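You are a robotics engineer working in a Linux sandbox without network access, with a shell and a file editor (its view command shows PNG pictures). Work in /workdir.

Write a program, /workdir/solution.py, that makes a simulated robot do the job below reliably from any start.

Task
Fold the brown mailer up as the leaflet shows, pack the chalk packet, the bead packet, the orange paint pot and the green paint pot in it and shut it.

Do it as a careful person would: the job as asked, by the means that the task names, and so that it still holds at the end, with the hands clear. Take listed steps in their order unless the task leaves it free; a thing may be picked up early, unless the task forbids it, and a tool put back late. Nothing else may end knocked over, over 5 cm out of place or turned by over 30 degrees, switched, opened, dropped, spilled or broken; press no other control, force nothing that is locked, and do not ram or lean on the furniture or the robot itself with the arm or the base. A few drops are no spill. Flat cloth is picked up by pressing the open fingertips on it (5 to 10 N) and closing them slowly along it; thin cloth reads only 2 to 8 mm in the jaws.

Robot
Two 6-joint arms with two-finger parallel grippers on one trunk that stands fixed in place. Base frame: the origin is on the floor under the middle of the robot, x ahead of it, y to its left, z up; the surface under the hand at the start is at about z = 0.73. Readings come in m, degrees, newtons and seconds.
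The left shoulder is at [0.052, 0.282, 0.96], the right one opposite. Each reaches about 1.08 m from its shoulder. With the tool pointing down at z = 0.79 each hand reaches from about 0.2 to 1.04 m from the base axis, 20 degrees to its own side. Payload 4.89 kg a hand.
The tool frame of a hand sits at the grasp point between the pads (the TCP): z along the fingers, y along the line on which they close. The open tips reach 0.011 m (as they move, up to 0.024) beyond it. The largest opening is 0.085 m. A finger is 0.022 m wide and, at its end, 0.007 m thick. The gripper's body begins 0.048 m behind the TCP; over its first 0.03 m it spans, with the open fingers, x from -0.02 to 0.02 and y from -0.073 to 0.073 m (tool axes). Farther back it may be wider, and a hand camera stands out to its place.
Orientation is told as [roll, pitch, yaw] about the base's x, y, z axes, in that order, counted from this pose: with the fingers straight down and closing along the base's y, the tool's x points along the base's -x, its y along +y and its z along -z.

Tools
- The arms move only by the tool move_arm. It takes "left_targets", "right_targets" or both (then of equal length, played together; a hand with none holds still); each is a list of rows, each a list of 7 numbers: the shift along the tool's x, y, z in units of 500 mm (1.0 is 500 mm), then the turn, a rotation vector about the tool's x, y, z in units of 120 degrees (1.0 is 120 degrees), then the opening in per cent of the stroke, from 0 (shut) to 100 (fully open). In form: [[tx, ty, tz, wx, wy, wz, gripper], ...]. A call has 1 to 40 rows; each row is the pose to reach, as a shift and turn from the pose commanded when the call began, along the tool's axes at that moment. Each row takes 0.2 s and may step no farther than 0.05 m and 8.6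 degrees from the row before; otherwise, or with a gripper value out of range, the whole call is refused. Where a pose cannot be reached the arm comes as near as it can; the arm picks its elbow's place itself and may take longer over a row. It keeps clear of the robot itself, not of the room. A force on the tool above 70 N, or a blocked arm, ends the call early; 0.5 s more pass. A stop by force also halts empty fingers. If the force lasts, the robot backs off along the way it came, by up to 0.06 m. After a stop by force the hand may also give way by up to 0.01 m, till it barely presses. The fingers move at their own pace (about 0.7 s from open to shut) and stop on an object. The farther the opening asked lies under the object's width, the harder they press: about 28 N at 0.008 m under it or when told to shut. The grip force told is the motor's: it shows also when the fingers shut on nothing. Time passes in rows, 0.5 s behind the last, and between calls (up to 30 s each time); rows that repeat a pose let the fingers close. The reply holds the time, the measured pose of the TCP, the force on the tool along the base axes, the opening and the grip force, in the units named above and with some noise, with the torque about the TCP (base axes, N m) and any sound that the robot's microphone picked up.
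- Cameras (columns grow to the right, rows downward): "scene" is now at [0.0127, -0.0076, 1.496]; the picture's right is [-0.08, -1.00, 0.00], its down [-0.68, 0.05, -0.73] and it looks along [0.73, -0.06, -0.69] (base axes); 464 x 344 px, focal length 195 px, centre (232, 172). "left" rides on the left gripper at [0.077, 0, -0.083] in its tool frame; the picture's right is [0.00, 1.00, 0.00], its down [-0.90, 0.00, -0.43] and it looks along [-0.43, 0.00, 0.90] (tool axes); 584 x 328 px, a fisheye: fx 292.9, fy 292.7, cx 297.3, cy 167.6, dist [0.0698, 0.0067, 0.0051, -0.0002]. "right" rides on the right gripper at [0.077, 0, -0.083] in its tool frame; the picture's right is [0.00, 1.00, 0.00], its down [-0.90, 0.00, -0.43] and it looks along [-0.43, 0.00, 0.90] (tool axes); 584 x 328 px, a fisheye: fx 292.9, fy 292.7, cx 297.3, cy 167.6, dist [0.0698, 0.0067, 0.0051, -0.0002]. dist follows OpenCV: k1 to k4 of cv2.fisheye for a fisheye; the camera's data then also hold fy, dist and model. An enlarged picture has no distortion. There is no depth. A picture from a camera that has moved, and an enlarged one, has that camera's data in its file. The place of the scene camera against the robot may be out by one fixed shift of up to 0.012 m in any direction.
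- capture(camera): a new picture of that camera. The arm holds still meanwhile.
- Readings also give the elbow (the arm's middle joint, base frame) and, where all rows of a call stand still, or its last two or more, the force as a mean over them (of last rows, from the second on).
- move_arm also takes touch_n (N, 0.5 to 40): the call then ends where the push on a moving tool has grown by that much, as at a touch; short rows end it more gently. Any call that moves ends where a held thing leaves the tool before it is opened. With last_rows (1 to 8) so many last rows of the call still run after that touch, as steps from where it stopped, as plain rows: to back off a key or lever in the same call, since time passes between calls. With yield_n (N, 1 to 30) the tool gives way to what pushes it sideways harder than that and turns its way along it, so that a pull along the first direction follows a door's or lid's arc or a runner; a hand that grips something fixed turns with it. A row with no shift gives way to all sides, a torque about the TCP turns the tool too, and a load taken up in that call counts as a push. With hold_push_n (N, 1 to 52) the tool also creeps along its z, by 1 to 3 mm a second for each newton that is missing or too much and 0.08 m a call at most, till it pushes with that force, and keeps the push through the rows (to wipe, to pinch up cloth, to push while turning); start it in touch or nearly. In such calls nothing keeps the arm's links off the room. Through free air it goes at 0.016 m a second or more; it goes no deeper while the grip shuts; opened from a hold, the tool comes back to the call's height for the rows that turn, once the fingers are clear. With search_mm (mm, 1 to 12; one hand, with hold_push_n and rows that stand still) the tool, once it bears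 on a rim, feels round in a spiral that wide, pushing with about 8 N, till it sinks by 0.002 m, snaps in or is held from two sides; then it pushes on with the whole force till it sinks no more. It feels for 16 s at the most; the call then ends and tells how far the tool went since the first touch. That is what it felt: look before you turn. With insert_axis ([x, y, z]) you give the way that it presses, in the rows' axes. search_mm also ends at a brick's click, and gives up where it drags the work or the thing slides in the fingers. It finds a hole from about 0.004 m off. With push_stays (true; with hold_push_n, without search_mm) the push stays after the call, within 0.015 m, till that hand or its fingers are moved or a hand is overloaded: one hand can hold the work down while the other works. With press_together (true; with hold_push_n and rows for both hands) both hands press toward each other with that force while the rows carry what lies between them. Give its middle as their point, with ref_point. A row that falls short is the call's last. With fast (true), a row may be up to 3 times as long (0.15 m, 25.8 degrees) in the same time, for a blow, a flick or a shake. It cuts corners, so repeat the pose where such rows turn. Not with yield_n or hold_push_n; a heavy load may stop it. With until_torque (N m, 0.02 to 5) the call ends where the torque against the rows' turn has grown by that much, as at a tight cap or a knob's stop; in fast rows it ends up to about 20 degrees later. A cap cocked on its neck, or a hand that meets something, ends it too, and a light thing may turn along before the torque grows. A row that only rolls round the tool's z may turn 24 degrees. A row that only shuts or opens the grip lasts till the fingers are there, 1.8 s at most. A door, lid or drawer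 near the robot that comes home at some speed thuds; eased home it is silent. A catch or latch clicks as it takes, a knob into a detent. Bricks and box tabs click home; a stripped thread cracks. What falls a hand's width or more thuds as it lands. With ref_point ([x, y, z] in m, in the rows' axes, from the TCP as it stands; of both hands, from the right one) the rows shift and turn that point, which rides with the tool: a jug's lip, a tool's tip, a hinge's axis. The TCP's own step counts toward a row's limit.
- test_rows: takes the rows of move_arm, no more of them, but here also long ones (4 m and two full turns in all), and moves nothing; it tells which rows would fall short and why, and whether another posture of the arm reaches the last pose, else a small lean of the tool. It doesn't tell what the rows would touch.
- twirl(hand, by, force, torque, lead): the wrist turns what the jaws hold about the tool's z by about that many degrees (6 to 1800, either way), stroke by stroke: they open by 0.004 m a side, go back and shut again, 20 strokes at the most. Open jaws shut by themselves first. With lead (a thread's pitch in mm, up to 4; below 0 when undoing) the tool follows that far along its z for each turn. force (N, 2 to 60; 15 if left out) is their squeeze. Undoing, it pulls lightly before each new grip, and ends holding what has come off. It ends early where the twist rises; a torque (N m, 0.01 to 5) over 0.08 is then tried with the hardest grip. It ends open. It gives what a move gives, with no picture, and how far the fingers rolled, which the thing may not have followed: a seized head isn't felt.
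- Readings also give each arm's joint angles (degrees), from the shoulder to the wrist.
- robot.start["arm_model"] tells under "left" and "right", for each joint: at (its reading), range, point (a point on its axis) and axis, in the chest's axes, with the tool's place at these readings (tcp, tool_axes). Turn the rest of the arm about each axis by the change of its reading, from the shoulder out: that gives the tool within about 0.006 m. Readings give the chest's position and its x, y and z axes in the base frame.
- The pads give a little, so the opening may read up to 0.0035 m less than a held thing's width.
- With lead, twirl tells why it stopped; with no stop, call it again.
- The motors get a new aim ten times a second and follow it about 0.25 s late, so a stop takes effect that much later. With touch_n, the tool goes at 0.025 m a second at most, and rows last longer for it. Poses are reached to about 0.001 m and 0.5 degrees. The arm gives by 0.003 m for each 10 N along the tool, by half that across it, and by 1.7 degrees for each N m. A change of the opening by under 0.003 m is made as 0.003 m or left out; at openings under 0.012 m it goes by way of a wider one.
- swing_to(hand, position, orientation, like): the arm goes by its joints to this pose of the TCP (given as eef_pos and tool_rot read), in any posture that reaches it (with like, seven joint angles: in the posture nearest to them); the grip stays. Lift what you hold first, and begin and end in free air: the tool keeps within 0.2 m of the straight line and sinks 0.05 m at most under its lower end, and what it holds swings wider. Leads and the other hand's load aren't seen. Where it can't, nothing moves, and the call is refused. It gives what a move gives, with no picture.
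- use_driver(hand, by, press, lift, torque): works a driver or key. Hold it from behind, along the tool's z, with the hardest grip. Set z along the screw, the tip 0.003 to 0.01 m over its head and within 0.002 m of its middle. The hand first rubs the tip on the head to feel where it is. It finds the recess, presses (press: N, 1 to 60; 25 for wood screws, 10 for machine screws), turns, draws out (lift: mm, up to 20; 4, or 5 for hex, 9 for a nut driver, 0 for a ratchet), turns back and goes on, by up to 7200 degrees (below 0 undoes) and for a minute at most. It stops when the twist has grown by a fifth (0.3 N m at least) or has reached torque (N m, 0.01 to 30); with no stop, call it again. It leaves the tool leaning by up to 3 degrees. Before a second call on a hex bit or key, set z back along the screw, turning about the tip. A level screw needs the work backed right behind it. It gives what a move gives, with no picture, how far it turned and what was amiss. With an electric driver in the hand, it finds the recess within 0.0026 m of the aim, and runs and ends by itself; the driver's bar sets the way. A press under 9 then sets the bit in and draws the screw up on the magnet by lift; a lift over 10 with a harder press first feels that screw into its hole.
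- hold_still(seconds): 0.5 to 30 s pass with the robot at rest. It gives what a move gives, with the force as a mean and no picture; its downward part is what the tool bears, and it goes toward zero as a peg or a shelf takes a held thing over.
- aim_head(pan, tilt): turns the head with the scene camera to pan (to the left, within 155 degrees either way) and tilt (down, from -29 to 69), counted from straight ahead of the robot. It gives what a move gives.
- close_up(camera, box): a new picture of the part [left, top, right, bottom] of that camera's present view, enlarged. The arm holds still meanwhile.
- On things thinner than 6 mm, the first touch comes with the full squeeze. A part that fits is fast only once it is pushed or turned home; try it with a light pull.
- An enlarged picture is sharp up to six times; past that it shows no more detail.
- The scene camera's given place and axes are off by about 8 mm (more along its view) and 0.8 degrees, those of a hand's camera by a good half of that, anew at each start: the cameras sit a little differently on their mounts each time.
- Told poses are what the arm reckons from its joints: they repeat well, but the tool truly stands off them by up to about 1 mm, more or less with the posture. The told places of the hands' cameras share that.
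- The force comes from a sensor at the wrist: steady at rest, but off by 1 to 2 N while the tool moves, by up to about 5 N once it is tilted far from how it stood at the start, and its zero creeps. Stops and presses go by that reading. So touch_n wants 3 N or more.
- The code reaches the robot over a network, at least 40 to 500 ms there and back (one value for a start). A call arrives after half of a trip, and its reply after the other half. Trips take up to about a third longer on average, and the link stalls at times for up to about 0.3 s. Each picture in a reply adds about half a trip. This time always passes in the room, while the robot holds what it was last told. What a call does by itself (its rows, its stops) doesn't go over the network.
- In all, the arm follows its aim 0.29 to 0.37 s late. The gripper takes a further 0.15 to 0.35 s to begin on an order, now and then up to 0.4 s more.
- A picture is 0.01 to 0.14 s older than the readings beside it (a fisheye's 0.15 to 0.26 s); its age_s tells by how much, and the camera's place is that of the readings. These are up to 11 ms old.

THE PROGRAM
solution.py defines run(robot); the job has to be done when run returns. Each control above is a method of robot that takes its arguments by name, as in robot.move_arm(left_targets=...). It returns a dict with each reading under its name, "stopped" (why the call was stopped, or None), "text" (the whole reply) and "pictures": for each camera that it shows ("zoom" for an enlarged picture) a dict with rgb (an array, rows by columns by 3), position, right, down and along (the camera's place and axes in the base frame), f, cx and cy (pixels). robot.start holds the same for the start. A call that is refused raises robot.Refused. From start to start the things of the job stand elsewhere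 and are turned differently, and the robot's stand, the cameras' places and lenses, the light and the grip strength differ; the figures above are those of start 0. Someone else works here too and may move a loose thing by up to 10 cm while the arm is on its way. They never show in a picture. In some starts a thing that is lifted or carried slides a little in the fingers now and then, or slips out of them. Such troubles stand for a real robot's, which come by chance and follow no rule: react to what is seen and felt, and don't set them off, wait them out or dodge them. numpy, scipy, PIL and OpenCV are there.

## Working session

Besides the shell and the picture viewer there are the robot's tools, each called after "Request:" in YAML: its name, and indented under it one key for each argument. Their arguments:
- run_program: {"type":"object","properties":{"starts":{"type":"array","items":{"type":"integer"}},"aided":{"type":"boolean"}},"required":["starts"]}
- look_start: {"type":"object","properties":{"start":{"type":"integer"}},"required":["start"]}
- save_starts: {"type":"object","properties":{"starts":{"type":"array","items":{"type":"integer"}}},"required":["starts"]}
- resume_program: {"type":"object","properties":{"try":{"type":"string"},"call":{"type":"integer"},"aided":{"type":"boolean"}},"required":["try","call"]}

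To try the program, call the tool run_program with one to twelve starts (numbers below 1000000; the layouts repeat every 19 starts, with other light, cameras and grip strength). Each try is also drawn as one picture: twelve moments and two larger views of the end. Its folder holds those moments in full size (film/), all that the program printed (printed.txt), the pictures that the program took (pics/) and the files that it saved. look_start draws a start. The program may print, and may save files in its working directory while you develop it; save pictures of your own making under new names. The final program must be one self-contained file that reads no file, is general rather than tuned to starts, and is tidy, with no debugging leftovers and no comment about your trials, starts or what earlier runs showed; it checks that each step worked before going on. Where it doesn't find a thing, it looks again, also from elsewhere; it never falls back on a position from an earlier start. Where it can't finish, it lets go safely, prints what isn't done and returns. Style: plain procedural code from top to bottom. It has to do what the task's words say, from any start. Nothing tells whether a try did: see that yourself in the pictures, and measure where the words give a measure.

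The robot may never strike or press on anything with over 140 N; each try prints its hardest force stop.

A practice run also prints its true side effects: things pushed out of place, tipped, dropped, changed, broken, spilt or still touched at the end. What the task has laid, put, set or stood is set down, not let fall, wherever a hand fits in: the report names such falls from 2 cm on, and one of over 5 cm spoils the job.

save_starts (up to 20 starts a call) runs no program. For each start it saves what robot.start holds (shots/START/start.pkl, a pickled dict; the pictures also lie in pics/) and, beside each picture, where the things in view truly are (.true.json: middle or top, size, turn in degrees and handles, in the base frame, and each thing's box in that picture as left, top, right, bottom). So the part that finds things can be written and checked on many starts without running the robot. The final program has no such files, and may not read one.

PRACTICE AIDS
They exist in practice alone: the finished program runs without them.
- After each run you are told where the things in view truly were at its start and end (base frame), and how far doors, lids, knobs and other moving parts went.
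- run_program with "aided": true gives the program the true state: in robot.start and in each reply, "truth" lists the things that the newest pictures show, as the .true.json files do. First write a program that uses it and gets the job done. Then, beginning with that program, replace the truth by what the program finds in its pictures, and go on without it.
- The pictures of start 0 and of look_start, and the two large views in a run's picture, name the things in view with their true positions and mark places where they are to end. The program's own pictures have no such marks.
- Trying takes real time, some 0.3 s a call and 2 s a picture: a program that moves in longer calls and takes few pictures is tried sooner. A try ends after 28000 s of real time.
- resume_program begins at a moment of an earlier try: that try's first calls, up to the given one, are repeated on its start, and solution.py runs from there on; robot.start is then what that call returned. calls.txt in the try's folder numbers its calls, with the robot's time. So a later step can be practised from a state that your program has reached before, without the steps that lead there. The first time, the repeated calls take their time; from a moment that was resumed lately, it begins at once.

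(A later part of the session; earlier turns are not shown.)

Request:
run_program:
  starts: [20,21,23,25,26,27,28,29,30,31,32,34]
  aided: true

```text
start 20: the program ran to its end; ended at 784 s after 333 calls; force stops 1, the hardest at 70 N; side effects: none; picture: runs/053_start20/film.png
truly, at the start (base frame, m): brown mailer middle [0.638, 0.123, 0.731], turned -106.0 degrees; chalk packet middle [0.779, -0.358, 0.744], turned 171.0 degrees; brown mailer inside top [0.642, 0.122, 0.733], turned -106.0 degrees; bead packet middle [0.708, -0.346, 0.745], turned 171.0 degrees; orange paint pot middle [0.796, -0.252, 0.746], turned 171.0 degrees; green paint pot middle [0.725, -0.24, 0.746], turned 171.0 degrees; brown mailer front wall middle [0.55, 0.148, 0.731], turned to 0.0 degrees (shut 90.0, open 0.0); brown mailer right front ear middle [0.52, 0.038, 0.731], turned to -0.0 degrees (shut 90.0, open 0.0); brown mailer right outer wall middle [0.605, 0.004, 0.731], turned to -0.0 degrees (shut 90.0, open 0.0); brown mailer right wall top middle [0.595, -0.03, 0.731], turned to 0.0 degrees (shut 90.0, open 0.0); brown mailer right inner wall middle [0.586, -0.064, 0.731], turned to 0.0 degrees (shut 90.0, open 0.0); brown mailer left front ear middle [0.581, 0.257, 0.731], turned to -0.0 degrees (shut 90.0, open 0.0); brown mailer back wall middle [0.726, 0.099, 0.731], turned to -0.0 degrees (shut 90.0, open 0.0); goods tray middle [0.749, -0.317, 0.736], turned 171.0 degrees; brown mailer right back ear middle [0.694, -0.01, 0.731], turned to 0.0 degrees (shut 90.0, open 0.0); brown mailer left outer wall middle [0.671, 0.242, 0.731], turned to -0.0 degrees (shut 90.0, open 0.0)
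truly, at the end (base frame, m): brown mailer middle [0.674, 0.11, 0.731], turned -88.0 degrees; chalk packet middle [0.677, 0.168, 0.743], turned 92.0 degrees; brown mailer inside top [0.678, 0.11, 0.733], turned -88.0 degrees; bead packet middle [0.685, 0.052, 0.744], turned 93.0 degrees; orange paint pot middle [0.655, 0.109, 0.745], turned 159.0 degrees; green paint pot middle [0.705, 0.11, 0.745], turned 158.0 degrees; goods tray middle [0.749, -0.317, 0.736], turned 171.0 degrees; brown mailer left wall top middle [0.671, 0.197, 0.797], turned to 80.2 degrees (shut 90.0, open 0.0)
truly, parts that move: brown mailer front wall turns from 90 (shut) to 0 (open) degrees: 0 at the start, 0 to 161.2 on the way, 89.2 at the end; brown mailer right front ear turns from 90 (shut) to 0 (open) degrees: -0 at the start, -78.1 to 149.4 on the way, 89.5 at the end; brown mailer right outer wall turns from 90 (shut) to 0 (open) degrees: -0 at the start, -0.1 to 90.4 on the way, 89.6 at the end; brown mailer right wall top turns from 90 (shut) to 0 (open) degrees: 0 at the start, -3.1 to 81.9 on the way, 80 at the end; brown mailer right inner wall turns from 90 (shut) to 0 (open) degrees: 0 at the start, -0.1 to 123.2 on the way, 98.8 at the end; brown mailer left front ear turns from 90 (shut) to 0 (open) degrees: -0 at the start, -78.1 to 147.4 on the way, 89.5 at the end; brown mailer back wall turns from 90 (shut) to 0 (open) degrees: -0 at the start, -0 to 160.4 on the way, 90.8 at the end; brown mailer right back ear turns from 90 (shut) to 0 (open) degrees: 0 at the start, -70.8 to 147.1 on the way, 89.5 at the end
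pack the orange paint pot: the orange paint pot is not in the fingers
The mailer is folded, packed and shut.

start 21: the program ran to its end; ended at 739 s after 318 calls; force stops 0; side effects: none; picture: runs/053_start21/film.png
truly, at the start (base frame, m): brown mailer middle [0.717, 0.169, 0.731], turned -63.0 degrees; chalk packet middle [0.72, -0.248, 0.744], turned 110.0 degrees; brown mailer inside top [0.721, 0.171, 0.733], turned -63.0 degrees; bead packet middle [0.695, -0.18, 0.745], turned 110.0 degrees; orange paint pot middle [0.82, -0.21, 0.746], turned 110.0 degrees; green paint pot middle [0.795, -0.143, 0.746], turned 110.0 degrees; brown mailer left front ear middle [0.585, 0.229, 0.731], turned to -0.0 degrees (shut 90.0, open 0.0); brown mailer front wall middle [0.636, 0.127, 0.731], turned to 0.0 degrees (shut 90.0, open 0.0); goods tray middle [0.74, -0.202, 0.736], turned 110.0 degrees; brown mailer left outer wall middle [0.66, 0.279, 0.731], turned to -0.0 degrees (shut 90.0, open 0.0); brown mailer left wall top middle [0.644, 0.311, 0.731], turned to 0.0 degrees (shut 90.0, open 0.0); brown mailer left inner wall middle [0.627, 0.342, 0.731], turned to 0.0 degrees (shut 90.0, open 0.0); brown mailer right front ear middle [0.689, 0.027, 0.731], turned to -0.0 degrees (shut 90.0, open 0.0); brown mailer left back ear middle [0.745, 0.312, 0.731], turned to 0.0 degrees (shut 90.0, open 0.0); brown mailer back wall middle [0.798, 0.211, 0.731], turned to -0.0 degrees (shut 90.0, open 0.0); brown mailer right outer wall middle [0.774, 0.059, 0.731], turned to -0.0 degrees (shut 90.0, open 0.0)
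truly, at the end (base frame, m): brown mailer middle [0.733, 0.173, 0.731], turned -87.0 degrees; chalk packet middle [0.735, 0.231, 0.743], turned 93.0 degrees; brown mailer inside top [0.737, 0.173, 0.733], turned -87.0 degrees; bead packet middle [0.741, 0.115, 0.744], turned 93.0 degrees; orange paint pot middle [0.715, 0.172, 0.745], turned 98.0 degrees; green paint pot middle [0.763, 0.175, 0.745], turned 94.0 degrees; brown mailer left wall top middle [0.728, 0.261, 0.797], turned to 78.9 degrees (shut 90.0, open 0.0)
truly, parts that move: brown mailer left front ear turns from 90 (shut) to 0 (open) degrees: -0 at the start, -76.9 to 149 on the way, 89.5 at the end; brown mailer front wall turns from 90 (shut) to 0 (open) degrees: 0 at the start, 0 to 160.8 on the way, 89.3 at the end; brown mailer left outer wall turns from 90 (shut) to 0 (open) degrees: -0 at the start, -0.1 to 90.5 on the way, 89.7 at the end; brown mailer left wall top turns from 90 (shut) to 0 (open) degrees: 0 at the start, -3.2 to 81.2 on the way, 78.9 at the end; brown mailer left inner wall turns from 90 (shut) to 0 (open) degrees: 0 at the start, -0.1 to 134.6 on the way, 100.6 at the end; brown mailer right front ear turns from 90 (shut) to 0 (open) degrees: -0 at the start, -76.9 to 143.9 on the way, 89.5 at the end; brown mailer left back ear turns from 90 (shut) to 0 (open) degrees: 0 at the start, -72.2 to 150 on the way, 89.5 at the end; brown mailer back wall turns from 90 (shut) to 0 (open) degrees: -0 at the start, -0 to 160.9 on the way, 90.8 at the end
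The mailer is folded, packed and shut.

start 23: the program ran to its end; ended at 765 s after 330 calls; force stops 0; side effects: none; picture: runs/053_start23/film.png
truly, at the start (base frame, m): brown mailer middle [0.758, 0.037, 0.731], turned -55.0 degrees; chalk packet middle [0.825, -0.253, 0.744], turned -71.0 degrees; brown mailer inside top [0.761, 0.039, 0.733], turned -55.0 degrees; bead packet middle [0.848, -0.321, 0.745], turned -71.0 degrees; orange paint pot middle [0.724, -0.288, 0.746], turned -71.0 degrees; green paint pot middle [0.747, -0.356, 0.746], turned -71.0 degrees; brown mailer left front ear middle [0.619, 0.079, 0.731], turned to -0.0 degrees (shut 90.0, open 0.0); brown mailer left outer wall middle [0.687, 0.138, 0.731], turned to -0.0 degrees (shut 90.0, open 0.0); brown mailer left wall top middle [0.667, 0.168, 0.731], turned to 0.0 degrees (shut 90.0, open 0.0); brown mailer front wall middle [0.683, -0.015, 0.731], turned to 0.0 degrees (shut 90.0, open 0.0); brown mailer left inner wall middle [0.646, 0.197, 0.731], turned to 0.0 degrees (shut 90.0, open 0.0); brown mailer left back ear middle [0.767, 0.182, 0.731], turned to 0.0 degrees (shut 90.0, open 0.0); goods tray middle [0.803, -0.298, 0.736], turned -71.0 degrees; brown mailer back wall middle [0.833, 0.089, 0.731], turned to -0.0 degrees (shut 90.0, open 0.0); brown mailer right front ear middle [0.748, -0.108, 0.731], turned to -0.0 degrees (shut 90.0, open 0.0); brown mailer right outer wall middle [0.828, -0.064, 0.731], turned to -0.0 degrees (shut 90.0, open 0.0)
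truly, at the end (base frame, m): brown mailer middle [0.735, 0.152, 0.731], turned -89.0 degrees; chalk packet middle [0.738, 0.21, 0.743], turned -89.0 degrees; brown mailer inside top [0.739, 0.152, 0.733], turned -89.0 degrees; bead packet middle [0.74, 0.096, 0.744], turned -89.0 degrees; orange paint pot middle [0.719, 0.152, 0.745], turned -82.0 degrees; green paint pot middle [0.768, 0.152, 0.745], turned -75.0 degrees
truly, parts that move: brown mailer left front ear turns from 90 (shut) to 0 (open) degrees: -0 at the start, -77.4 to 145.3 on the way, 89.5 at the end; brown mailer left outer wall turns from 90 (shut) to 0 (open) degrees: -0 at the start, -0.1 to 90.5 on the way, 89.7 at the end; brown mailer left wall top turns from 90 (shut) to 0 (open) degrees: 0 at the start, -3.2 to 80.9 on the way, 79.1 at the end; brown mailer front wall turns from 90 (shut) to 0 (open) degrees: 0 at the start, 0 to 161 on the way, 89.2 at the end; brown mailer left inner wall turns from 90 (shut) to 0 (open) degrees: 0 at the start, -0.1 to 125.7 on the way, 100.2 at the end; brown mailer left back ear turns from 90 (shut) to 0 (open) degrees: 0 at the start, -62.5 to 147.7 on the way, 89.5 at the end; brown mailer back wall turns from 90 (shut) to 0 (open) degrees: -0 at the start, -0 to 158.2 on the way, 91.1 at the end; brown mailer right front ear turns from 90 (shut) to 0 (open) degrees: -0 at the start, -77.4 to 150.4 on the way, 89.5 at the end
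The mailer is folded, packed and shut.

start 25: the program ran to its end; ended at 759 s after 320 calls; force stops 0; side effects: none; picture: runs/053_start25/film.png
truly, at the start (base frame, m): brown mailer middle [0.699, 0.199, 0.731], turned -112.0 degrees; chalk packet middle [0.764, -0.253, 0.744], turned -155.0 degrees; brown mailer inside top [0.703, 0.198, 0.733], turned -112.0 degrees; bead packet middle [0.699, -0.284, 0.745], turned -155.0 degrees; orange paint pot middle [0.719, -0.156, 0.746], turned -155.0 degrees; green paint pot middle [0.654, -0.187, 0.746], turned -155.0 degrees; brown mailer front wall middle [0.615, 0.234, 0.731], turned to 0.0 degrees (shut 90.0, open 0.0); brown mailer right front ear middle [0.573, 0.128, 0.731], turned to -0.0 degrees (shut 90.0, open 0.0); brown mailer left front ear middle [0.659, 0.339, 0.731], turned to -0.0 degrees (shut 90.0, open 0.0); brown mailer right outer wall middle [0.652, 0.085, 0.731], turned to -0.0 degrees (shut 90.0, open 0.0); brown mailer right wall top middle [0.639, 0.052, 0.731], turned to 0.0 degrees (shut 90.0, open 0.0); goods tray middle [0.717, -0.237, 0.736], turned -155.0 degrees; brown mailer left outer wall middle [0.746, 0.314, 0.731], turned to -0.0 degrees (shut 90.0, open 0.0); brown mailer right inner wall middle [0.625, 0.019, 0.731], turned to 0.0 degrees (shut 90.0, open 0.0); brown mailer left wall top middle [0.76, 0.347, 0.731], turned to 0.0 degrees (shut 90.0, open 0.0); brown mailer back wall middle [0.784, 0.165, 0.731], turned to -0.0 degrees (shut 90.0, open 0.0)
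truly, at the end (base frame, m): brown mailer middle [0.717, 0.191, 0.731], turned -88.0 degrees; chalk packet middle [0.72, 0.248, 0.743], turned -87.0 degrees; brown mailer inside top [0.721, 0.191, 0.733], turned -88.0 degrees; bead packet middle [0.721, 0.135, 0.744], turned -90.0 degrees; orange paint pot middle [0.7, 0.19, 0.745], turned -177.0 degrees; green paint pot middle [0.747, 0.192, 0.745], turned -176.0 degrees; brown mailer left wall top middle [0.714, 0.279, 0.797], turned to 79.6 degrees (shut 90.0, open 0.0); goods tray middle [0.717, -0.237, 0.736], turned -155.0 degrees; brown mailer left outer wall middle [0.714, 0.282, 0.764], turned to 89.7 degrees (shut 90.0, open 0.0); brown mailer left inner wall middle [0.714, 0.275, 0.766], turned to 99.9 degrees (shut 90.0, open 0.0); brown mailer left lid wing middle [0.715, 0.271, 0.77], turned to 88.9 degrees (shut 90.0, open 0.0)
truly, parts that move: brown mailer front wall turns from 90 (shut) to 0 (open) degrees: 0 at the start, 0 to 161 on the way, 89.2 at the end; brown mailer right front ear turns from 90 (shut) to 0 (open) degrees: -0 at the start, -77.3 to 149.8 on the way, 89.5 at the end; brown mailer left front ear turns from 90 (shut) to 0 (open) degrees: -0 at the start, -77.3 to 147.5 on the way, 89.5 at the end; brown mailer right outer wall turns from 90 (shut) to 0 (open) degrees: -0 at the start, -0.1 to 90.4 on the way, 89.7 at the end; brown mailer right wall top turns from 90 (shut) to 0 (open) degrees: 0 at the start, -3.1 to 79.9 on the way, 77.9 at the end; brown mailer left outer wall turns from 90 (shut) to 0 (open) degrees: -0 at the start, -0.1 to 90.5 on the way, 89.7 at the end; brown mailer right inner wall turns from 90 (shut) to 0 (open) degrees: 0 at the start, 0 to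 122.3 on the way, 101.3 at the end; brown mailer left wall top turns from 90 (shut) to 0 (open) degrees: 0 at the start, -3.1 to 81.6 on the way, 79.6 at the end
The mailer is folded, packed and shut.

start 26: the program ran to its end; ended at 820 s after 352 calls; force stops 1, the hardest at 70 N; side effects: none; picture: runs/053_start26/film.png
truly, at the start (base frame, m): brown mailer middle [0.75, 0.01, 0.731], turned -69.0 degrees; chalk packet middle [0.807, -0.269, 0.744], turned -100.0 degrees; brown mailer inside top [0.754, 0.011, 0.733], turned -69.0 degrees; bead packet middle [0.795, -0.34, 0.745], turned -100.0 degrees; orange paint pot middle [0.702, -0.251, 0.746], turned -100.0 degrees; green paint pot middle [0.69, -0.322, 0.746], turned -100.0 degrees; brown mailer left front ear middle [0.625, 0.083, 0.731], turned to -0.0 degrees (shut 90.0, open 0.0); brown mailer front wall middle [0.665, -0.023, 0.731], turned to 0.0 degrees (shut 90.0, open 0.0); goods tray middle [0.767, -0.298, 0.736], turned -100.0 degrees; brown mailer left outer wall middle [0.705, 0.125, 0.731], turned to -0.0 degrees (shut 90.0, open 0.0); brown mailer left wall top middle [0.692, 0.159, 0.731], turned to 0.0 degrees (shut 90.0, open 0.0); brown mailer left inner wall middle [0.679, 0.191, 0.731], turned to 0.0 degrees (shut 90.0, open 0.0); brown mailer right front ear middle [0.707, -0.129, 0.731], turned to -0.0 degrees (shut 90.0, open 0.0); brown mailer left back ear middle [0.793, 0.149, 0.731], turned to 0.0 degrees (shut 90.0, open 0.0); brown mailer back wall middle [0.835, 0.043, 0.731], turned to -0.0 degrees (shut 90.0, open 0.0); brown mailer right outer wall middle [0.795, -0.105, 0.731], turned to -0.0 degrees (shut 90.0, open 0.0)
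truly, at the end (base frame, m): brown mailer middle [0.706, 0.089, 0.731], turned -86.0 degrees; chalk packet middle [0.714, 0.146, 0.743], turned -87.0 degrees; brown mailer inside top [0.71, 0.09, 0.733], turned -86.0 degrees; bead packet middle [0.72, 0.032, 0.744], turned -88.0 degrees; orange paint pot middle [0.698, 0.088, 0.745], turned -111.0 degrees; green paint pot middle [0.741, 0.09, 0.745], turned -106.0 degrees
truly, parts that move: brown mailer left front ear turns from 90 (shut) to 0 (open) degrees: -0 at the start, -77.7 to 149.3 on the way, 89.5 at the end; brown mailer front wall turns from 90 (shut) to 0 (open) degrees: 0 at the start, 0 to 161.1 on the way, 89.3 at the end; brown mailer left outer wall turns from 90 (shut) to 0 (open) degrees: -0 at the start, -0.1 to 90.5 on the way, 89.7 at the end; brown mailer left wall top turns from 90 (shut) to 0 (open) degrees: 0 at the start, -3.2 to 81.8 on the way, 79.6 at the end; brown mailer left inner wall turns from 90 (shut) to 0 (open) degrees: 0 at the start, -0.1 to 125.5 on the way, 99.9 at the end; brown mailer right front ear turns from 90 (shut) to 0 (open) degrees: -0 at the start, -77.7 to 147.8 on the way, 89.5 at the end; brown mailer left back ear turns from 90 (shut) to 0 (open) degrees: 0 at the start, -56.1 to 145.2 on the way, 89.5 at the end; brown mailer back wall turns from 90 (shut) to 0 (open) degrees: -0 at the start, -0 to 156.2 on the way, 90.8 at the end
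raise the front wall: the arm was stopped: stopped in row 10 (right hand): the force on the tool passed its limit at 70 N (the readings are from after the stop); the commanded pose is now the measured one
The mailer is folded, packed and shut.

start 27: the program ran to its end; ended at 852 s after 357 calls; force stops 0; side effects: none; picture: runs/053_start27/film.png
truly, at the start (base frame, m): brown mailer middle [0.844, 0.274, 0.731], turned 66.0 degrees; chalk packet middle [0.841, -0.173, 0.744], turned 171.0 degrees; brown mailer inside top [0.84, 0.276, 0.733], turned 66.0 degrees; bead packet middle [0.77, -0.161, 0.745], turned 171.0 degrees; orange paint pot middle [0.858, -0.067, 0.746], turned 171.0 degrees; green paint pot middle [0.787, -0.056, 0.746], turned 171.0 degrees; goods tray middle [0.811, -0.133, 0.736], turned 171.0 degrees; brown mailer left lid wing middle [0.636, 0.252, 0.731], turned to 0.0 degrees (shut 90.0, open 0.0); brown mailer tuck flap middle [0.599, 0.381, 0.731], turned to -0.0 degrees (shut 90.0, open 0.0); brown mailer left back ear middle [0.716, 0.206, 0.731], turned to 0.0 degrees (shut 90.0, open 0.0); brown mailer lid middle [0.678, 0.347, 0.731], turned to -0.0 degrees (shut 90.0, open 0.0); brown mailer left inner wall middle [0.766, 0.096, 0.731], turned to 0.0 degrees (shut 90.0, open 0.0); brown mailer back wall middle [0.76, 0.311, 0.731], turned to -0.0 degrees (shut 90.0, open 0.0); brown mailer left wall top middle [0.78, 0.128, 0.731], turned to 0.0 degrees (shut 90.0, open 0.0); brown mailer left outer wall middle [0.795, 0.161, 0.731], turned to -0.0 degrees (shut 90.0, open 0.0); brown mailer right lid wing middle [0.719, 0.442, 0.731], turned to 0.0 degrees (shut 90.0, open 0.0)
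truly, at the end (base frame, m): brown mailer middle [0.768, 0.19, 0.731], turned -94.0 degrees; chalk packet middle [0.777, 0.247, 0.743], turned 86.0 degrees; brown mailer inside top [0.772, 0.19, 0.733], turned -94.0 degrees; bead packet middle [0.769, 0.132, 0.744], turned 85.0 degrees; orange paint pot middle [0.751, 0.191, 0.745], turned 142.0 degrees; green paint pot middle [0.798, 0.187, 0.745], turned 138.0 degrees
truly, parts that move: brown mailer left lid wing turns from 90 (shut) to 0 (open) degrees: 0 at the start, 0 to 91.2 on the way, 88.8 at the end; brown mailer tuck flap turns from 90 (shut) to 0 (open) degrees: -0 at the start, -18.7 to 109.1 on the way, 88.1 at the end; brown mailer left back ear turns from 90 (shut) to 0 (open) degrees: 0 at the start, -66.9 to 147.4 on the way, 89.5 at the end; brown mailer lid turns from 90 (shut) to 0 (open) degrees: -0 at the start, -52.5 to 91.5 on the way, 91.5 at the end; brown mailer left inner wall turns from 90 (shut) to 0 (open) degrees: 0 at the start, -0.1 to 124.4 on the way, 99.9 at the end; brown mailer back wall turns from 90 (shut) to 0 (open) degrees: -0 at the start, -0 to 159.6 on the way, 90.9 at the end; brown mailer left wall top turns from 90 (shut) to 0 (open) degrees: 0 at the start, -3.2 to 82 on the way, 79.6 at the end; brown mailer left outer wall turns from 90 (shut) to 0 (open) degrees: -0 at the start, -0.1 to 90.4 on the way, 89.7 at the end
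The mailer is folded, packed and shut.

start 28: the program ran to its end; ended at 830 s after 351 calls; force stops 1, the hardest at 70 N; side effects: none; picture: runs/053_start28/film.png
truly, at the start (base frame, m): brown mailer middle [0.711, 0.11, 0.731], turned -57.0 degrees; chalk packet middle [0.706, -0.196, 0.744], turned -29.0 degrees; brown mailer inside top [0.714, 0.112, 0.733], turned -57.0 degrees; bead packet middle [0.769, -0.231, 0.745], turned -29.0 degrees; orange paint pot middle [0.654, -0.289, 0.746], turned -29.0 degrees; green paint pot middle [0.717, -0.324, 0.746], turned -29.0 degrees; brown mailer front wall middle [0.634, 0.061, 0.731], turned to 0.0 degrees (shut 90.0, open 0.0); brown mailer left front ear middle [0.573, 0.157, 0.731], turned to -0.0 degrees (shut 90.0, open 0.0); brown mailer left outer wall middle [0.644, 0.214, 0.731], turned to -0.0 degrees (shut 90.0, open 0.0); brown mailer left wall top middle [0.624, 0.244, 0.731], turned to 0.0 degrees (shut 90.0, open 0.0); brown mailer back wall middle [0.788, 0.16, 0.731], turned to -0.0 degrees (shut 90.0, open 0.0); brown mailer left back ear middle [0.725, 0.254, 0.731], turned to 0.0 degrees (shut 90.0, open 0.0); brown mailer left inner wall middle [0.605, 0.274, 0.731], turned to 0.0 degrees (shut 90.0, open 0.0); brown mailer right front ear middle [0.696, -0.034, 0.731], turned to -0.0 degrees (shut 90.0, open 0.0); brown mailer right outer wall middle [0.777, 0.006, 0.731], turned to -0.0 degrees (shut 90.0, open 0.0); goods tray middle [0.721, -0.244, 0.736], turned -29.0 degrees
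truly, at the end (base frame, m): brown mailer middle [0.739, 0.184, 0.731], turned -89.0 degrees; chalk packet middle [0.743, 0.241, 0.743], turned -88.0 degrees; brown mailer inside top [0.743, 0.184, 0.733], turned -89.0 degrees; bead packet middle [0.747, 0.127, 0.744], turned -90.0 degrees; orange paint pot middle [0.724, 0.183, 0.745], turned -41.0 degrees; green paint pot middle [0.77, 0.184, 0.745], turned -36.0 degrees; goods tray middle [0.721, -0.244, 0.736], turned -29.0 degrees; brown mailer left wall top middle [0.737, 0.271, 0.797], turned to 79.8 degrees (shut 90.0, open 0.0)
truly, parts that move: brown mailer front wall turns from 90 (shut) to 0 (open) degrees: 0 at the start, 0 to 161.2 on the way, 89.3 at the end; brown mailer left front ear turns from 90 (shut) to 0 (open) degrees: -0 at the start, -78.1 to 147.8 on the way, 89.5 at the end; brown mailer left outer wall turns from 90 (shut) to 0 (open) degrees: -0 at the start, -0.1 to 90.5 on the way, 89.7 at the end; brown mailer left wall top turns from 90 (shut) to 0 (open) degrees: 0 at the start, -3.2 to 81.3 on the way, 79.8 at the end; brown mailer back wall turns from 90 (shut) to 0 (open) degrees: -0 at the start, -0.1 to 160.2 on the way, 90.8 at the end; brown mailer left back ear turns from 90 (shut) to 0 (open) degrees: 0 at the start, -69.6 to 147 on the way, 89.5 at the end; brown mailer left inner wall turns from 90 (shut) to 0 (open) degrees: 0 at the start, -0.1 to 126.3 on the way, 99.7 at the end; brown mailer right front ear turns from 90 (shut) to 0 (open) degrees: -0 at the start, -78.1 to 149.2 on the way, 89.5 at the end
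raise the front wall: the arm was stopped: stopped in row 10 (right hand): the force on the tool passed its limit at 70 N (the readings are from after the stop); the commanded pose is now the measured one
pack the chalk packet: the chalk packet slipped out of the fingers
The mailer is folded, packed and shut.

start 29: the program ran to its end; ended at 827 s after 328 calls; force stops 0; side effects: none; picture: runs/053_start29/film.png
truly, at the start (base frame, m): brown mailer middle [0.778, 0.18, 0.731], turned -62.0 degrees; chalk packet middle [0.816, -0.256, 0.744], turned -162.0 degrees; brown mailer inside top [0.782, 0.182, 0.733], turned -62.0 degrees; bead packet middle [0.748, -0.278, 0.745], turned -162.0 degrees; orange paint pot middle [0.783, -0.154, 0.746], turned -162.0 degrees; green paint pot middle [0.715, -0.176, 0.746], turned -162.0 degrees; brown mailer front wall middle [0.697, 0.138, 0.731], turned to 0.0 degrees (shut 90.0, open 0.0); brown mailer left front ear middle [0.646, 0.239, 0.731], turned to -0.0 degrees (shut 90.0, open 0.0); goods tray middle [0.771, -0.234, 0.736], turned -162.0 degrees; brown mailer left outer wall middle [0.721, 0.289, 0.731], turned to -0.0 degrees (shut 90.0, open 0.0); brown mailer left wall top middle [0.704, 0.321, 0.731], turned to 0.0 degrees (shut 90.0, open 0.0); brown mailer right front ear middle [0.751, 0.037, 0.731], turned to -0.0 degrees (shut 90.0, open 0.0); brown mailer left inner wall middle [0.688, 0.352, 0.731], turned to 0.0 degrees (shut 90.0, open 0.0); brown mailer right outer wall middle [0.835, 0.07, 0.731], turned to -0.0 degrees (shut 90.0, open 0.0); brown mailer back wall middle [0.859, 0.222, 0.731], turned to -0.0 degrees (shut 90.0, open 0.0); brown mailer left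 back ear middle [0.806, 0.322, 0.731], turned to 0.0 degrees (shut 90.0, open 0.0)
truly, at the end (base frame, m): brown mailer middle [0.727, 0.161, 0.731], turned -88.0 degrees; chalk packet middle [0.734, 0.218, 0.743], turned -87.0 degrees; brown mailer inside top [0.731, 0.161, 0.733], turned -88.0 degrees; bead packet middle [0.739, 0.105, 0.744], turned -89.0 degrees; orange paint pot middle [0.717, 0.161, 0.745], turned 180.0 degrees; green paint pot middle [0.76, 0.163, 0.745], turned 180.0 degrees; brown mailer left wall top middle [0.725, 0.249, 0.797], turned to 79.1 degrees (shut 90.0, open 0.0)
truly, parts that move: brown mailer front wall turns from 90 (shut) to 0 (open) degrees: 0 at the start, 0 to 160.9 on the way, 89.2 at the end; brown mailer left front ear turns from 90 (shut) to 0 (open) degrees: -0 at the start, -77.1 to 145.9 on the way, 89.5 at the end; brown mailer left outer wall turns from 90 (shut) to 0 (open) degrees: -0 at the start, -0.1 to 90.4 on the way, 89.7 at the end; brown mailer left wall top turns from 90 (shut) to 0 (open) degrees: 0 at the start, -3.3 to 81.3 on the way, 79.1 at the end; brown mailer right front ear turns from 90 (shut) to 0 (open) degrees: -0 at the start, -77.1 to 147.4 on the way, 89.5 at the end; brown mailer left inner wall turns from 90 (shut) to 0 (open) degrees: 0 at the start, -0.1 to 124.2 on the way, 100.2 at the end; brown mailer right outer wall turns from 90 (shut) to 0 (open) degrees: -0 at the start, -0.1 to 90.4 on the way, 89.7 at the end; brown mailer back wall turns from 90 (shut) to 0 (open) degrees: -0 at the start, -0 to 160.7 on the way, 90.8 at the end
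The mailer is folded, packed and shut.

start 30: the program ran to its end; ended at 798 s after 332 calls; force stops 0; side effects: none; picture: runs/053_start30/film.png
truly, at the start (base frame, m): brown mailer middle [0.736, 0.191, 0.731], turned -32.0 degrees; chalk packet middle [0.754, -0.178, 0.744], turned 174.0 degrees; brown mailer inside top [0.738, 0.195, 0.733], turned -32.0 degrees; bead packet middle [0.682, -0.171, 0.745], turned 174.0 degrees; orange paint pot middle [0.765, -0.071, 0.746], turned 174.0 degrees; green paint pot middle [0.693, -0.064, 0.746], turned 174.0 degrees; brown mailer left inner wall middle [0.57, 0.293, 0.731], turned to 0.0 degrees (shut 90.0, open 0.0); brown mailer left wall top middle [0.6, 0.275, 0.731], turned to 0.0 degrees (shut 90.0, open 0.0); brown mailer left outer wall middle [0.631, 0.256, 0.731], turned to -0.0 degrees (shut 90.0, open 0.0); brown mailer left front ear middle [0.592, 0.174, 0.731], turned to -0.0 degrees (shut 90.0, open 0.0); brown mailer left back ear middle [0.686, 0.328, 0.731], turned to 0.0 degrees (shut 90.0, open 0.0); brown mailer left lid wing middle [0.743, 0.4, 0.731], turned to 0.0 degrees (shut 90.0, open 0.0); brown mailer front wall middle [0.688, 0.114, 0.731], turned to 0.0 degrees (shut 90.0, open 0.0); brown mailer back wall middle [0.784, 0.269, 0.731], turned to -0.0 degrees (shut 90.0, open 0.0); goods tray middle [0.721, -0.139, 0.736], turned 174.0 degrees; brown mailer lid middle [0.831, 0.346, 0.731], turned to -0.0 degrees (shut 90.0, open 0.0)
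truly, at the end (base frame, m): brown mailer middle [0.685, 0.231, 0.731], turned -88.0 degrees; chalk packet middle [0.688, 0.287, 0.743], turned 91.0 degrees; brown mailer inside top [0.689, 0.231, 0.733], turned -88.0 degrees; bead packet middle [0.69, 0.174, 0.744], turned 91.0 degrees; orange paint pot middle [0.665, 0.23, 0.745], turned 149.0 degrees; green paint pot middle [0.714, 0.231, 0.745], turned 146.0 degrees; brown mailer left wall top middle [0.683, 0.318, 0.797], turned to 79.5 degrees (shut 90.0, open 0.0); brown mailer left outer wall middle [0.683, 0.322, 0.764], turned to 89.7 degrees (shut 90.0, open 0.0); brown mailer left inner wall middle [0.683, 0.315, 0.766], turned to 99.9 degrees (shut 90.0, open 0.0); brown mailer left lid wing middle [0.684, 0.311, 0.77], turned to 88.9 degrees (shut 90.0, open 0.0); brown mailer front wall middle [0.626, 0.229, 0.764], turned to 89.2 degrees (shut 90.0, open 0.0); brown mailer tuck flap middle [0.629, 0.229, 0.763], turned to 88.1 degrees (shut 90.0, open 0.0); brown mailer lid middle [0.686, 0.231, 0.794], turned to 91.5 degrees (shut 90.0, open 0.0)
truly, parts that move: brown mailer left inner wall turns from 90 (shut) to 0 (open) degrees: 0 at the start, -0.1 to 125.7 on the way, 99.9 at the end; brown mailer left wall top turns from 90 (shut) to 0 (open) degrees: 0 at the start, -3.3 to 80.9 on the way, 79.5 at the end; brown mailer left outer wall turns from 90 (shut) to 0 (open) degrees: -0 at the start, -0.1 to 90.4 on the way, 89.7 at the end; brown mailer left front ear turns from 90 (shut) to 0 (open) degrees: -0 at the start, -77.2 to 150.6 on the way, 89.5 at the end; brown mailer left back ear turns from 90 (shut) to 0 (open) degrees: 0 at the start, -71.4 to 148.3 on the way, 89.5 at the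 end; brown mailer left lid wing turns from 90 (shut) to 0 (open) degrees: 0 at the start, 0 to 91.8 on the way, 88.9 at the end; brown mailer front wall turns from 90 (shut) to 0 (open) degrees: 0 at the start, 0 to 160.9 on the way, 89.2 at the end; brown mailer back wall turns from 90 (shut) to 0 (open) degrees: -0 at the start, -0 to 160.7 on the way, 90.8 at the end
The mailer is folded, packed and shut.

start 31: the program ran to its end; ended at 767 s after 319 calls; force stops 0; side effects: none; picture: runs/053_start31/film.png
truly, at the start (base frame, m): brown mailer middle [0.705, 0.172, 0.731], turned -117.0 degrees; chalk packet middle [0.798, -0.174, 0.744], turned 86.0 degrees; brown mailer inside top [0.709, 0.17, 0.733], turned -117.0 degrees; bead packet middle [0.804, -0.103, 0.745], turned 86.0 degrees; orange paint pot middle [0.905, -0.183, 0.746], turned 86.0 degrees; green paint pot middle [0.911, -0.111, 0.746], turned 86.0 degrees; brown mailer front wall middle [0.624, 0.214, 0.731], turned to 0.0 degrees (shut 90.0, open 0.0); brown mailer right front ear middle [0.574, 0.112, 0.731], turned to -0.0 degrees (shut 90.0, open 0.0); brown mailer right outer wall middle [0.649, 0.062, 0.731], turned to -0.0 degrees (shut 90.0, open 0.0); brown mailer left front ear middle [0.677, 0.314, 0.731], turned to -0.0 degrees (shut 90.0, open 0.0); brown mailer right wall top middle [0.633, 0.03, 0.731], turned to 0.0 degrees (shut 90.0, open 0.0); brown mailer left outer wall middle [0.762, 0.282, 0.731], turned to -0.0 degrees (shut 90.0, open 0.0); brown mailer back wall middle [0.787, 0.131, 0.731], turned to -0.0 degrees (shut 90.0, open 0.0); brown mailer right inner wall middle [0.617, -0.001, 0.731], turned to 0.0 degrees (shut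 90.0, open 0.0); brown mailer right back ear middle [0.734, 0.03, 0.731], turned to 0.0 degrees (shut 90.0, open 0.0); brown mailer left wall top middle [0.778, 0.314, 0.731], turned to 0.0 degrees (shut 90.0, open 0.0)
truly, at the end (base frame, m): brown mailer middle [0.705, 0.215, 0.731], turned -89.0 degrees; chalk packet middle [0.709, 0.273, 0.743], turned 91.0 degrees; brown mailer inside top [0.709, 0.215, 0.733], turned -89.0 degrees; bead packet middle [0.714, 0.158, 0.744], turned 90.0 degrees; orange paint pot middle [0.691, 0.215, 0.745], turned 71.0 degrees; green paint pot middle [0.738, 0.216, 0.745], turned 67.0 degrees; brown mailer left wall top middle [0.703, 0.302, 0.797], turned to 78.7 degrees (shut 90.0, open 0.0); brown mailer left outer wall middle [0.703, 0.306, 0.764], turned to 89.7 degrees (shut 90.0, open 0.0); brown mailer left inner wall middle [0.703, 0.299, 0.766], turned to 100.7 degrees (shut 90.0, open 0.0); brown mailer left lid wing middle [0.705, 0.295, 0.77], turned to 89.0 degrees (shut 90.0, open 0.0); brown mailer front wall middle [0.646, 0.213, 0.764], turned to 89.3 degrees (shut 90.0, open 0.0); brown mailer tuck flap middle [0.649, 0.213, 0.763], turned to 88.1 degrees (shut 90.0, open 0.0)
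truly, parts that move: brown mailer front wall turns from 90 (shut) to 0 (open) degrees: 0 at the start, 0 to 160.9 on the way, 89.3 at the end; brown mailer right front ear turns from 90 (shut) to 0 (open) degrees: -0 at the start, -77.1 to 149 on the way, 89.5 at the end; brown mailer right outer wall turns from 90 (shut) to 0 (open) degrees: -0 at the start, -0.1 to 90.4 on the way, 89.7 at the end; brown mailer left front ear turns from 90 (shut) to 0 (open) degrees: -0 at the start, -77.1 to 146.6 on the way, 89.5 at the end; brown mailer right wall top turns from 90 (shut) to 0 (open) degrees: 0 at the start, -3.1 to 81 on the way, 79.1 at the end; brown mailer left outer wall turns from 90 (shut) to 0 (open) degrees: -0 at the start, -0.1 to 90.5 on the way, 89.7 at the end; brown mailer back wall turns from 90 (shut) to 0 (open) degrees: -0 at the start, -0 to 159.3 on the way, 90.8 at the end; brown mailer right inner wall turns from 90 (shut) to 0 (open) degrees: 0 at the start, 0 to 123.7 on the way, 99.6 at the end
The mailer is folded, packed and shut.

start 32: the program ran to its end; ended at 809 s after 326 calls; force stops 0; side effects: none; picture: runs/053_start32/film.png
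truly, at the start (base frame, m): brown mailer middle [0.721, 0.202, 0.731], turned -124.0 degrees; chalk packet middle [0.666, -0.164, 0.744], turned 8.0 degrees; brown mailer inside top [0.725, 0.2, 0.733], turned -124.0 degrees; bead packet middle [0.737, -0.154, 0.745], turned 8.0 degrees; orange paint pot middle [0.681, -0.27, 0.746], turned 8.0 degrees; green paint pot middle [0.752, -0.26, 0.746], turned 8.0 degrees; brown mailer left front ear middle [0.71, 0.347, 0.731], turned to -0.0 degrees (shut 90.0, open 0.0); brown mailer front wall middle [0.646, 0.253, 0.731], turned to 0.0 degrees (shut 90.0, open 0.0); goods tray middle [0.707, -0.194, 0.736], turned 8.0 degrees; brown mailer left outer wall middle [0.79, 0.305, 0.731], turned to -0.0 degrees (shut 90.0, open 0.0); brown mailer left wall top middle [0.811, 0.334, 0.731], turned to 0.0 degrees (shut 90.0, open 0.0); brown mailer left inner wall middle [0.83, 0.364, 0.731], turned to 0.0 degrees (shut 90.0, open 0.0); brown mailer right front ear middle [0.583, 0.158, 0.731], turned to -0.0 degrees (shut 90.0, open 0.0); brown mailer left back ear middle [0.86, 0.246, 0.731], turned to 0.0 degrees (shut 90.0, open 0.0); brown mailer back wall middle [0.797, 0.151, 0.731], turned to -0.0 degrees (shut 90.0, open 0.0); brown mailer right outer wall middle [0.652, 0.1, 0.731], turned to -0.0 degrees (shut 90.0, open 0.0)
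truly, at the end (base frame, m): brown mailer middle [0.712, 0.201, 0.731], turned -89.0 degrees; chalk packet middle [0.716, 0.259, 0.743], turned -89.0 degrees; brown mailer inside top [0.716, 0.201, 0.733], turned -89.0 degrees; bead packet middle [0.72, 0.145, 0.744], turned -87.0 degrees; orange paint pot middle [0.693, 0.202, 0.745], turned -2.0 degrees; green paint pot middle [0.742, 0.203, 0.745], turned -4.0 degrees; brown mailer left wall top middle [0.71, 0.289, 0.797], turned to 78.9 degrees (shut 90.0, open 0.0); brown mailer left outer wall middle [0.71, 0.292, 0.764], turned to 89.7 degrees (shut 90.0, open 0.0); goods tray middle [0.707, -0.194, 0.736], turned 8.0 degrees; brown mailer left inner wall middle [0.71, 0.285, 0.766], turned to 100.5 degrees (shut 90.0, open 0.0); brown mailer left lid wing middle [0.711, 0.281, 0.77], turned to 88.9 degrees (shut 90.0, open 0.0)
truly, parts that move: brown mailer left front ear turns from 90 (shut) to 0 (open) degrees: -0 at the start, -77.3 to 147.4 on the way, 89.5 at the end; brown mailer front wall turns from 90 (shut) to 0 (open) degrees: 0 at the start, 0 to 160.9 on the way, 89.3 at the end; brown mailer left outer wall turns from 90 (shut) to 0 (open) degrees: -0 at the start, -0.1 to 90.5 on the way, 89.7 at the end; brown mailer left wall top turns from 90 (shut) to 0 (open) degrees: 0 at the start, -3.3 to 80.7 on the way, 78.9 at the end; brown mailer left inner wall turns from 90 (shut) to 0 (open) degrees: 0 at the start, -0.1 to 125.7 on the way, 100.5 at the end; brown mailer right front ear turns from 90 (shut) to 0 (open) degrees: -0 at the start, -77.3 to 147.5 on the way, 89.5 at the end; brown mailer left back ear turns from 90 (shut) to 0 (open) degrees: 0 at the start, -70.3 to 147.6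 on the way, 89.5 at the end; brown mailer back wall turns from 90 (shut) to 0 (open) degrees: -0 at the start, -0 to 160.3 on the way, 90.8 at the end
The mailer is folded, packed and shut.

start 34: the program ran to its end; ended at 807 s after 316 calls; force stops 0; side effects: none; picture: runs/053_start34/film.png
truly, at the start (base frame, m): brown mailer middle [0.723, 0.073, 0.731], turned -119.0 degrees; chalk packet middle [0.804, -0.35, 0.744], turned 131.0 degrees; brown mailer inside top [0.726, 0.071, 0.733], turned -119.0 degrees; bead packet middle [0.757, -0.295, 0.745], turned 131.0 degrees; orange paint pot middle [0.885, -0.281, 0.746], turned 131.0 degrees; green paint pot middle [0.838, -0.226, 0.746], turned 131.0 degrees; brown mailer right front ear middle [0.588, 0.018, 0.731], turned to -0.0 degrees (shut 90.0, open 0.0); brown mailer front wall middle [0.643, 0.117, 0.731], turned to 0.0 degrees (shut 90.0, open 0.0); brown mailer right outer wall middle [0.662, -0.035, 0.731], turned to -0.0 degrees (shut 90.0, open 0.0); brown mailer right wall top middle [0.644, -0.066, 0.731], turned to 0.0 degrees (shut 90.0, open 0.0); brown mailer right inner wall middle [0.627, -0.097, 0.731], turned to 0.0 degrees (shut 90.0, open 0.0); brown mailer left front ear middle [0.7, 0.216, 0.731], turned to -0.0 degrees (shut 90.0, open 0.0); brown mailer right back ear middle [0.745, -0.071, 0.731], turned to 0.0 degrees (shut 90.0, open 0.0); goods tray middle [0.807, -0.3, 0.736], turned 131.0 degrees; brown mailer back wall middle [0.802, 0.028, 0.731], turned to -0.0 degrees (shut 90.0, open 0.0); brown mailer left outer wall middle [0.783, 0.18, 0.731], turned to -0.0 degrees (shut 90.0, open 0.0)
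truly, at the end (base frame, m): brown mailer middle [0.728, 0.085, 0.731], turned -88.0 degrees; chalk packet middle [0.731, 0.144, 0.743], turned 93.0 degrees; brown mailer inside top [0.732, 0.086, 0.733], turned -88.0 degrees; bead packet middle [0.735, 0.031, 0.744], turned 91.0 degrees; orange paint pot middle [0.708, 0.086, 0.745], turned 123.0 degrees; green paint pot middle [0.758, 0.088, 0.745], turned 119.0 degrees
truly, parts that move: brown mailer right front ear turns from 90 (shut) to 0 (open) degrees: -0 at the start, -77.8 to 147.9 on the way, 89.5 at the end; brown mailer front wall turns from 90 (shut) to 0 (open) degrees: 0 at the start, 0 to 161.1 on the way, 89.3 at the end; brown mailer right outer wall turns from 90 (shut) to 0 (open) degrees: -0 at the start, -0.1 to 90.4 on the way, 89.7 at the end; brown mailer right wall top turns from 90 (shut) to 0 (open) degrees: 0 at the start, -3.2 to 80.4 on the way, 78.4 at the end; brown mailer right inner wall turns from 90 (shut) to 0 (open) degrees: 0 at the start, 0 to 122.9 on the way, 100.9 at the end; brown mailer left front ear turns from 90 (shut) to 0 (open) degrees: -0 at the start, -77.8 to 146.4 on the way, 89.5 at the end; brown mailer right back ear turns from 90 (shut) to 0 (open) degrees: 0 at the start, -63 to 150.3 on the way, 89.5 at the end; brown mailer back wall turns from 90 (shut) to 0 (open) degrees: -0 at the start, -0 to 158.3 on the way, 90.8 at the end
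The mailer is folded, packed and shut.
```

```bash
cd /workdir/runs; for s in 20 26 28; do echo "=== $s"; grep -n '!!\|XX' 053_start$s/log.txt | grep -v "click\|left the tool" | cut -c1-260; done; echo; grep -n -B14 -A12 'XX FAILED' 053_start26/log.txt | cut -c1-220
```

```text
=== 20
202:194 504s roll_side:1056 | L(-24,86,24.1) w20.2 F(-1,2,0) | R F(0,0,0) lfe=90 LI=131 LO=90 LT=34 lbe=90 @-2.6,3.8,-0.4 !!stopped in row 29 (right hand): the force on the tool passed its limit at 70 N (the readings are from after the stop); the commanded pos
284:XX FAILED pack the orange paint pot the orange paint pot is not in the fingers
=== 26
30:35 65s scoop:899<grip_front<make_room:949 | L F(0,2,5) | R(-49,-35,48.1) w20.1 F(-3,-1,-0) F=89 @0.9,-1.1,-0.3 t1 !!stopped in row 10 (right hand): the force on the tool passed its limit at 70 N (the readings are from after the stop); the commanded pose is 
31:XX FAILED raise the front wall the arm was stopped: stopped in row 10 (right hand): the force on the tool passed its limit at 70 N (the readings are from after the stop); the commanded pose is now the measured one
=== 28
29:34 66s scoop:899<grip_front<make_room:949 | L F(0,0,7) | R(-48,-35,55.1) w31.2 F(-2,-1,-2) F=82 B=3 @2.0,-0.3,0.2 t3 !!stopped in row 10 (right hand): the force on the tool passed its limit at 70 N (the readings are from after the stop); the commanded pose 
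30:XX FAILED raise the front wall the arm was stopped: stopped in row 10 (right hand): the force on the tool passed its limit at 70 N (the readings are from after the stop); the commanded pose is now the measured one
250:XX FAILED pack the chalk packet the chalk packet slipped out of the fingers

17-22 38s scoop:881<grip_front<make_room:949 | R(-7,-35,4.2) w85.1 F(-0,0,2)   
18-23 39s scoop:884<grip_front<make_room:949 | R(-91,-34,73.1) w85.1 F(0,-0,-0)   
19-24 44s approach:322<pin<scoop | L(30,-4,16.4) w0.0 F(1,-1,1)   
20-25 45s pin:355<scoop<grip_front | L(31,-6,7.9) w0.0 F(-0,1,1)   
21-26 47s press:345<pin<scoop | L(30,-5,7.3) w0.0 F(6,-1,21)   
22-27 48s press:345<pin<scoop | L(30,-5,7.3) w0.0 F(6,-1,25)   
23-28 50s scoop:890<grip_front<make_room:949 | L F(5,-1,25) | R(-92,-35,4.4) w85.1 F(-1,-0,0)   
24-29 53s scoop:891<grip_front<make_room:949 | L F(6,-1,24) | R(-81,-35,1.1) w85.5 F(-8,-1,2)   
25-30 54s scoop:897<grip_front<make_room:949 | L F(6,-1,25) | R(-79,-35,16.0) w85.5 F(-9,-1,-3) F=13   
26-31 55s scoop:890<grip_front<make_room:949 | L F(6,-0,25) | R(-92,-35,4.6) w85.1 F(-0,-0,0) F=0   
27-32 58s scoop:891<grip_front<make_room:949 | L F(6,-1,24) | R(-81,-35,1.3) w85.5 F(-7,-1,2)   
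28-33 59s scoop:896<grip_front<make_room:949 | L F(6,-1,24) | R(-81,-35,1.2) w85.5 F(-9,-2,1)   
29-34 63s scoop:897<grip_front<make_room:949 | L F(6,-1,24) | R(-41,-35,60.9) w85.5 F(-8,-1,9) F=67   
30-35 65s scoop:899<grip_front<make_room:949 | L F(0,2,5) | R(-49,-35,48.1) w20.1 F(-3,-1,-0) F=89 @0.9,-1.1,-0.3 t1 !!stopped in row 10 (right hand): the force on the tool passed its limit at 70 N (the readings are from
31:XX FAILED raise the front wall the arm was stopped: stopped in row 10 (right hand): the force on the tool passed its limit at 70 N (the readings are from after the stop); the commanded pose is now the measured one
32-36 67s set_opening:329<let_go | R(-49,-35,51.0) w45.2 F(-2,-0,-1) F=78 @0.9,-1.1,0.7 t1  
33-37 69s let_go:1298 | L(28,47,92.3) w0.0 F(1,-0,-1) | R(-46,-35,151.5) w44.8 F(-0,1,-0) F=47 @5.7,0.3,0.7  
34-38 73s park:337<let_go | L(-94,582,264.0) w0.0 F(0,1,-1) | R(-433,-207,268.7) w44.8 F(-0,-0,1)   
35-   LOOK 39 moved 6.5 share 0.71 box 753,14,22.0 err @0.7,-1.0,0.0 F=0/47
36-== STEP 1 raise the front wall n=39 t=73 @0.7,-1.0,0.0
37-   mounts [ 2.3  6.   4.6 -0.2 -0.1  0.1 -1.9  0.9  4.8 -0.2 -0.2  0.2 -2.3  2.   0.9  0.2 -0.1 -0.4] edge (np.float64(0.0), np.float64(568.0)) {'x': np.float64(752.9799865822548), 'y': np.float64(13.657860688197472),
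38-   PLAN walls now -243 best 35 at [750.  10.  90.]
39-40 74s park:337<make_room:948 | L(-92,583,263.7) w0.0 F(1,1,-1) | R(-440,-204,268.8) w44.8 F(-0,-0,0) @0.7,-1.0,0.0  
40-41 78s approach:322<scoop<grip_front | R(-6,-35,132.7) w85.1 F(-0,-0,-0)   
41-   LOOK 42 moved 0.1 share 0.59 box 753,14,22.0 err @0.7,-0.9,0.0 F=0/47
42-43 80s approach:322<scoop<grip_front | R(-6,-35,13.8) w85.1 F(-1,-0,0) @0.7,-0.9,0.0  
43-44 81s scoop:881<grip_front<make_room:949 | R(-7,-35,4.4) w85.1 F(1,-0,1)   
```

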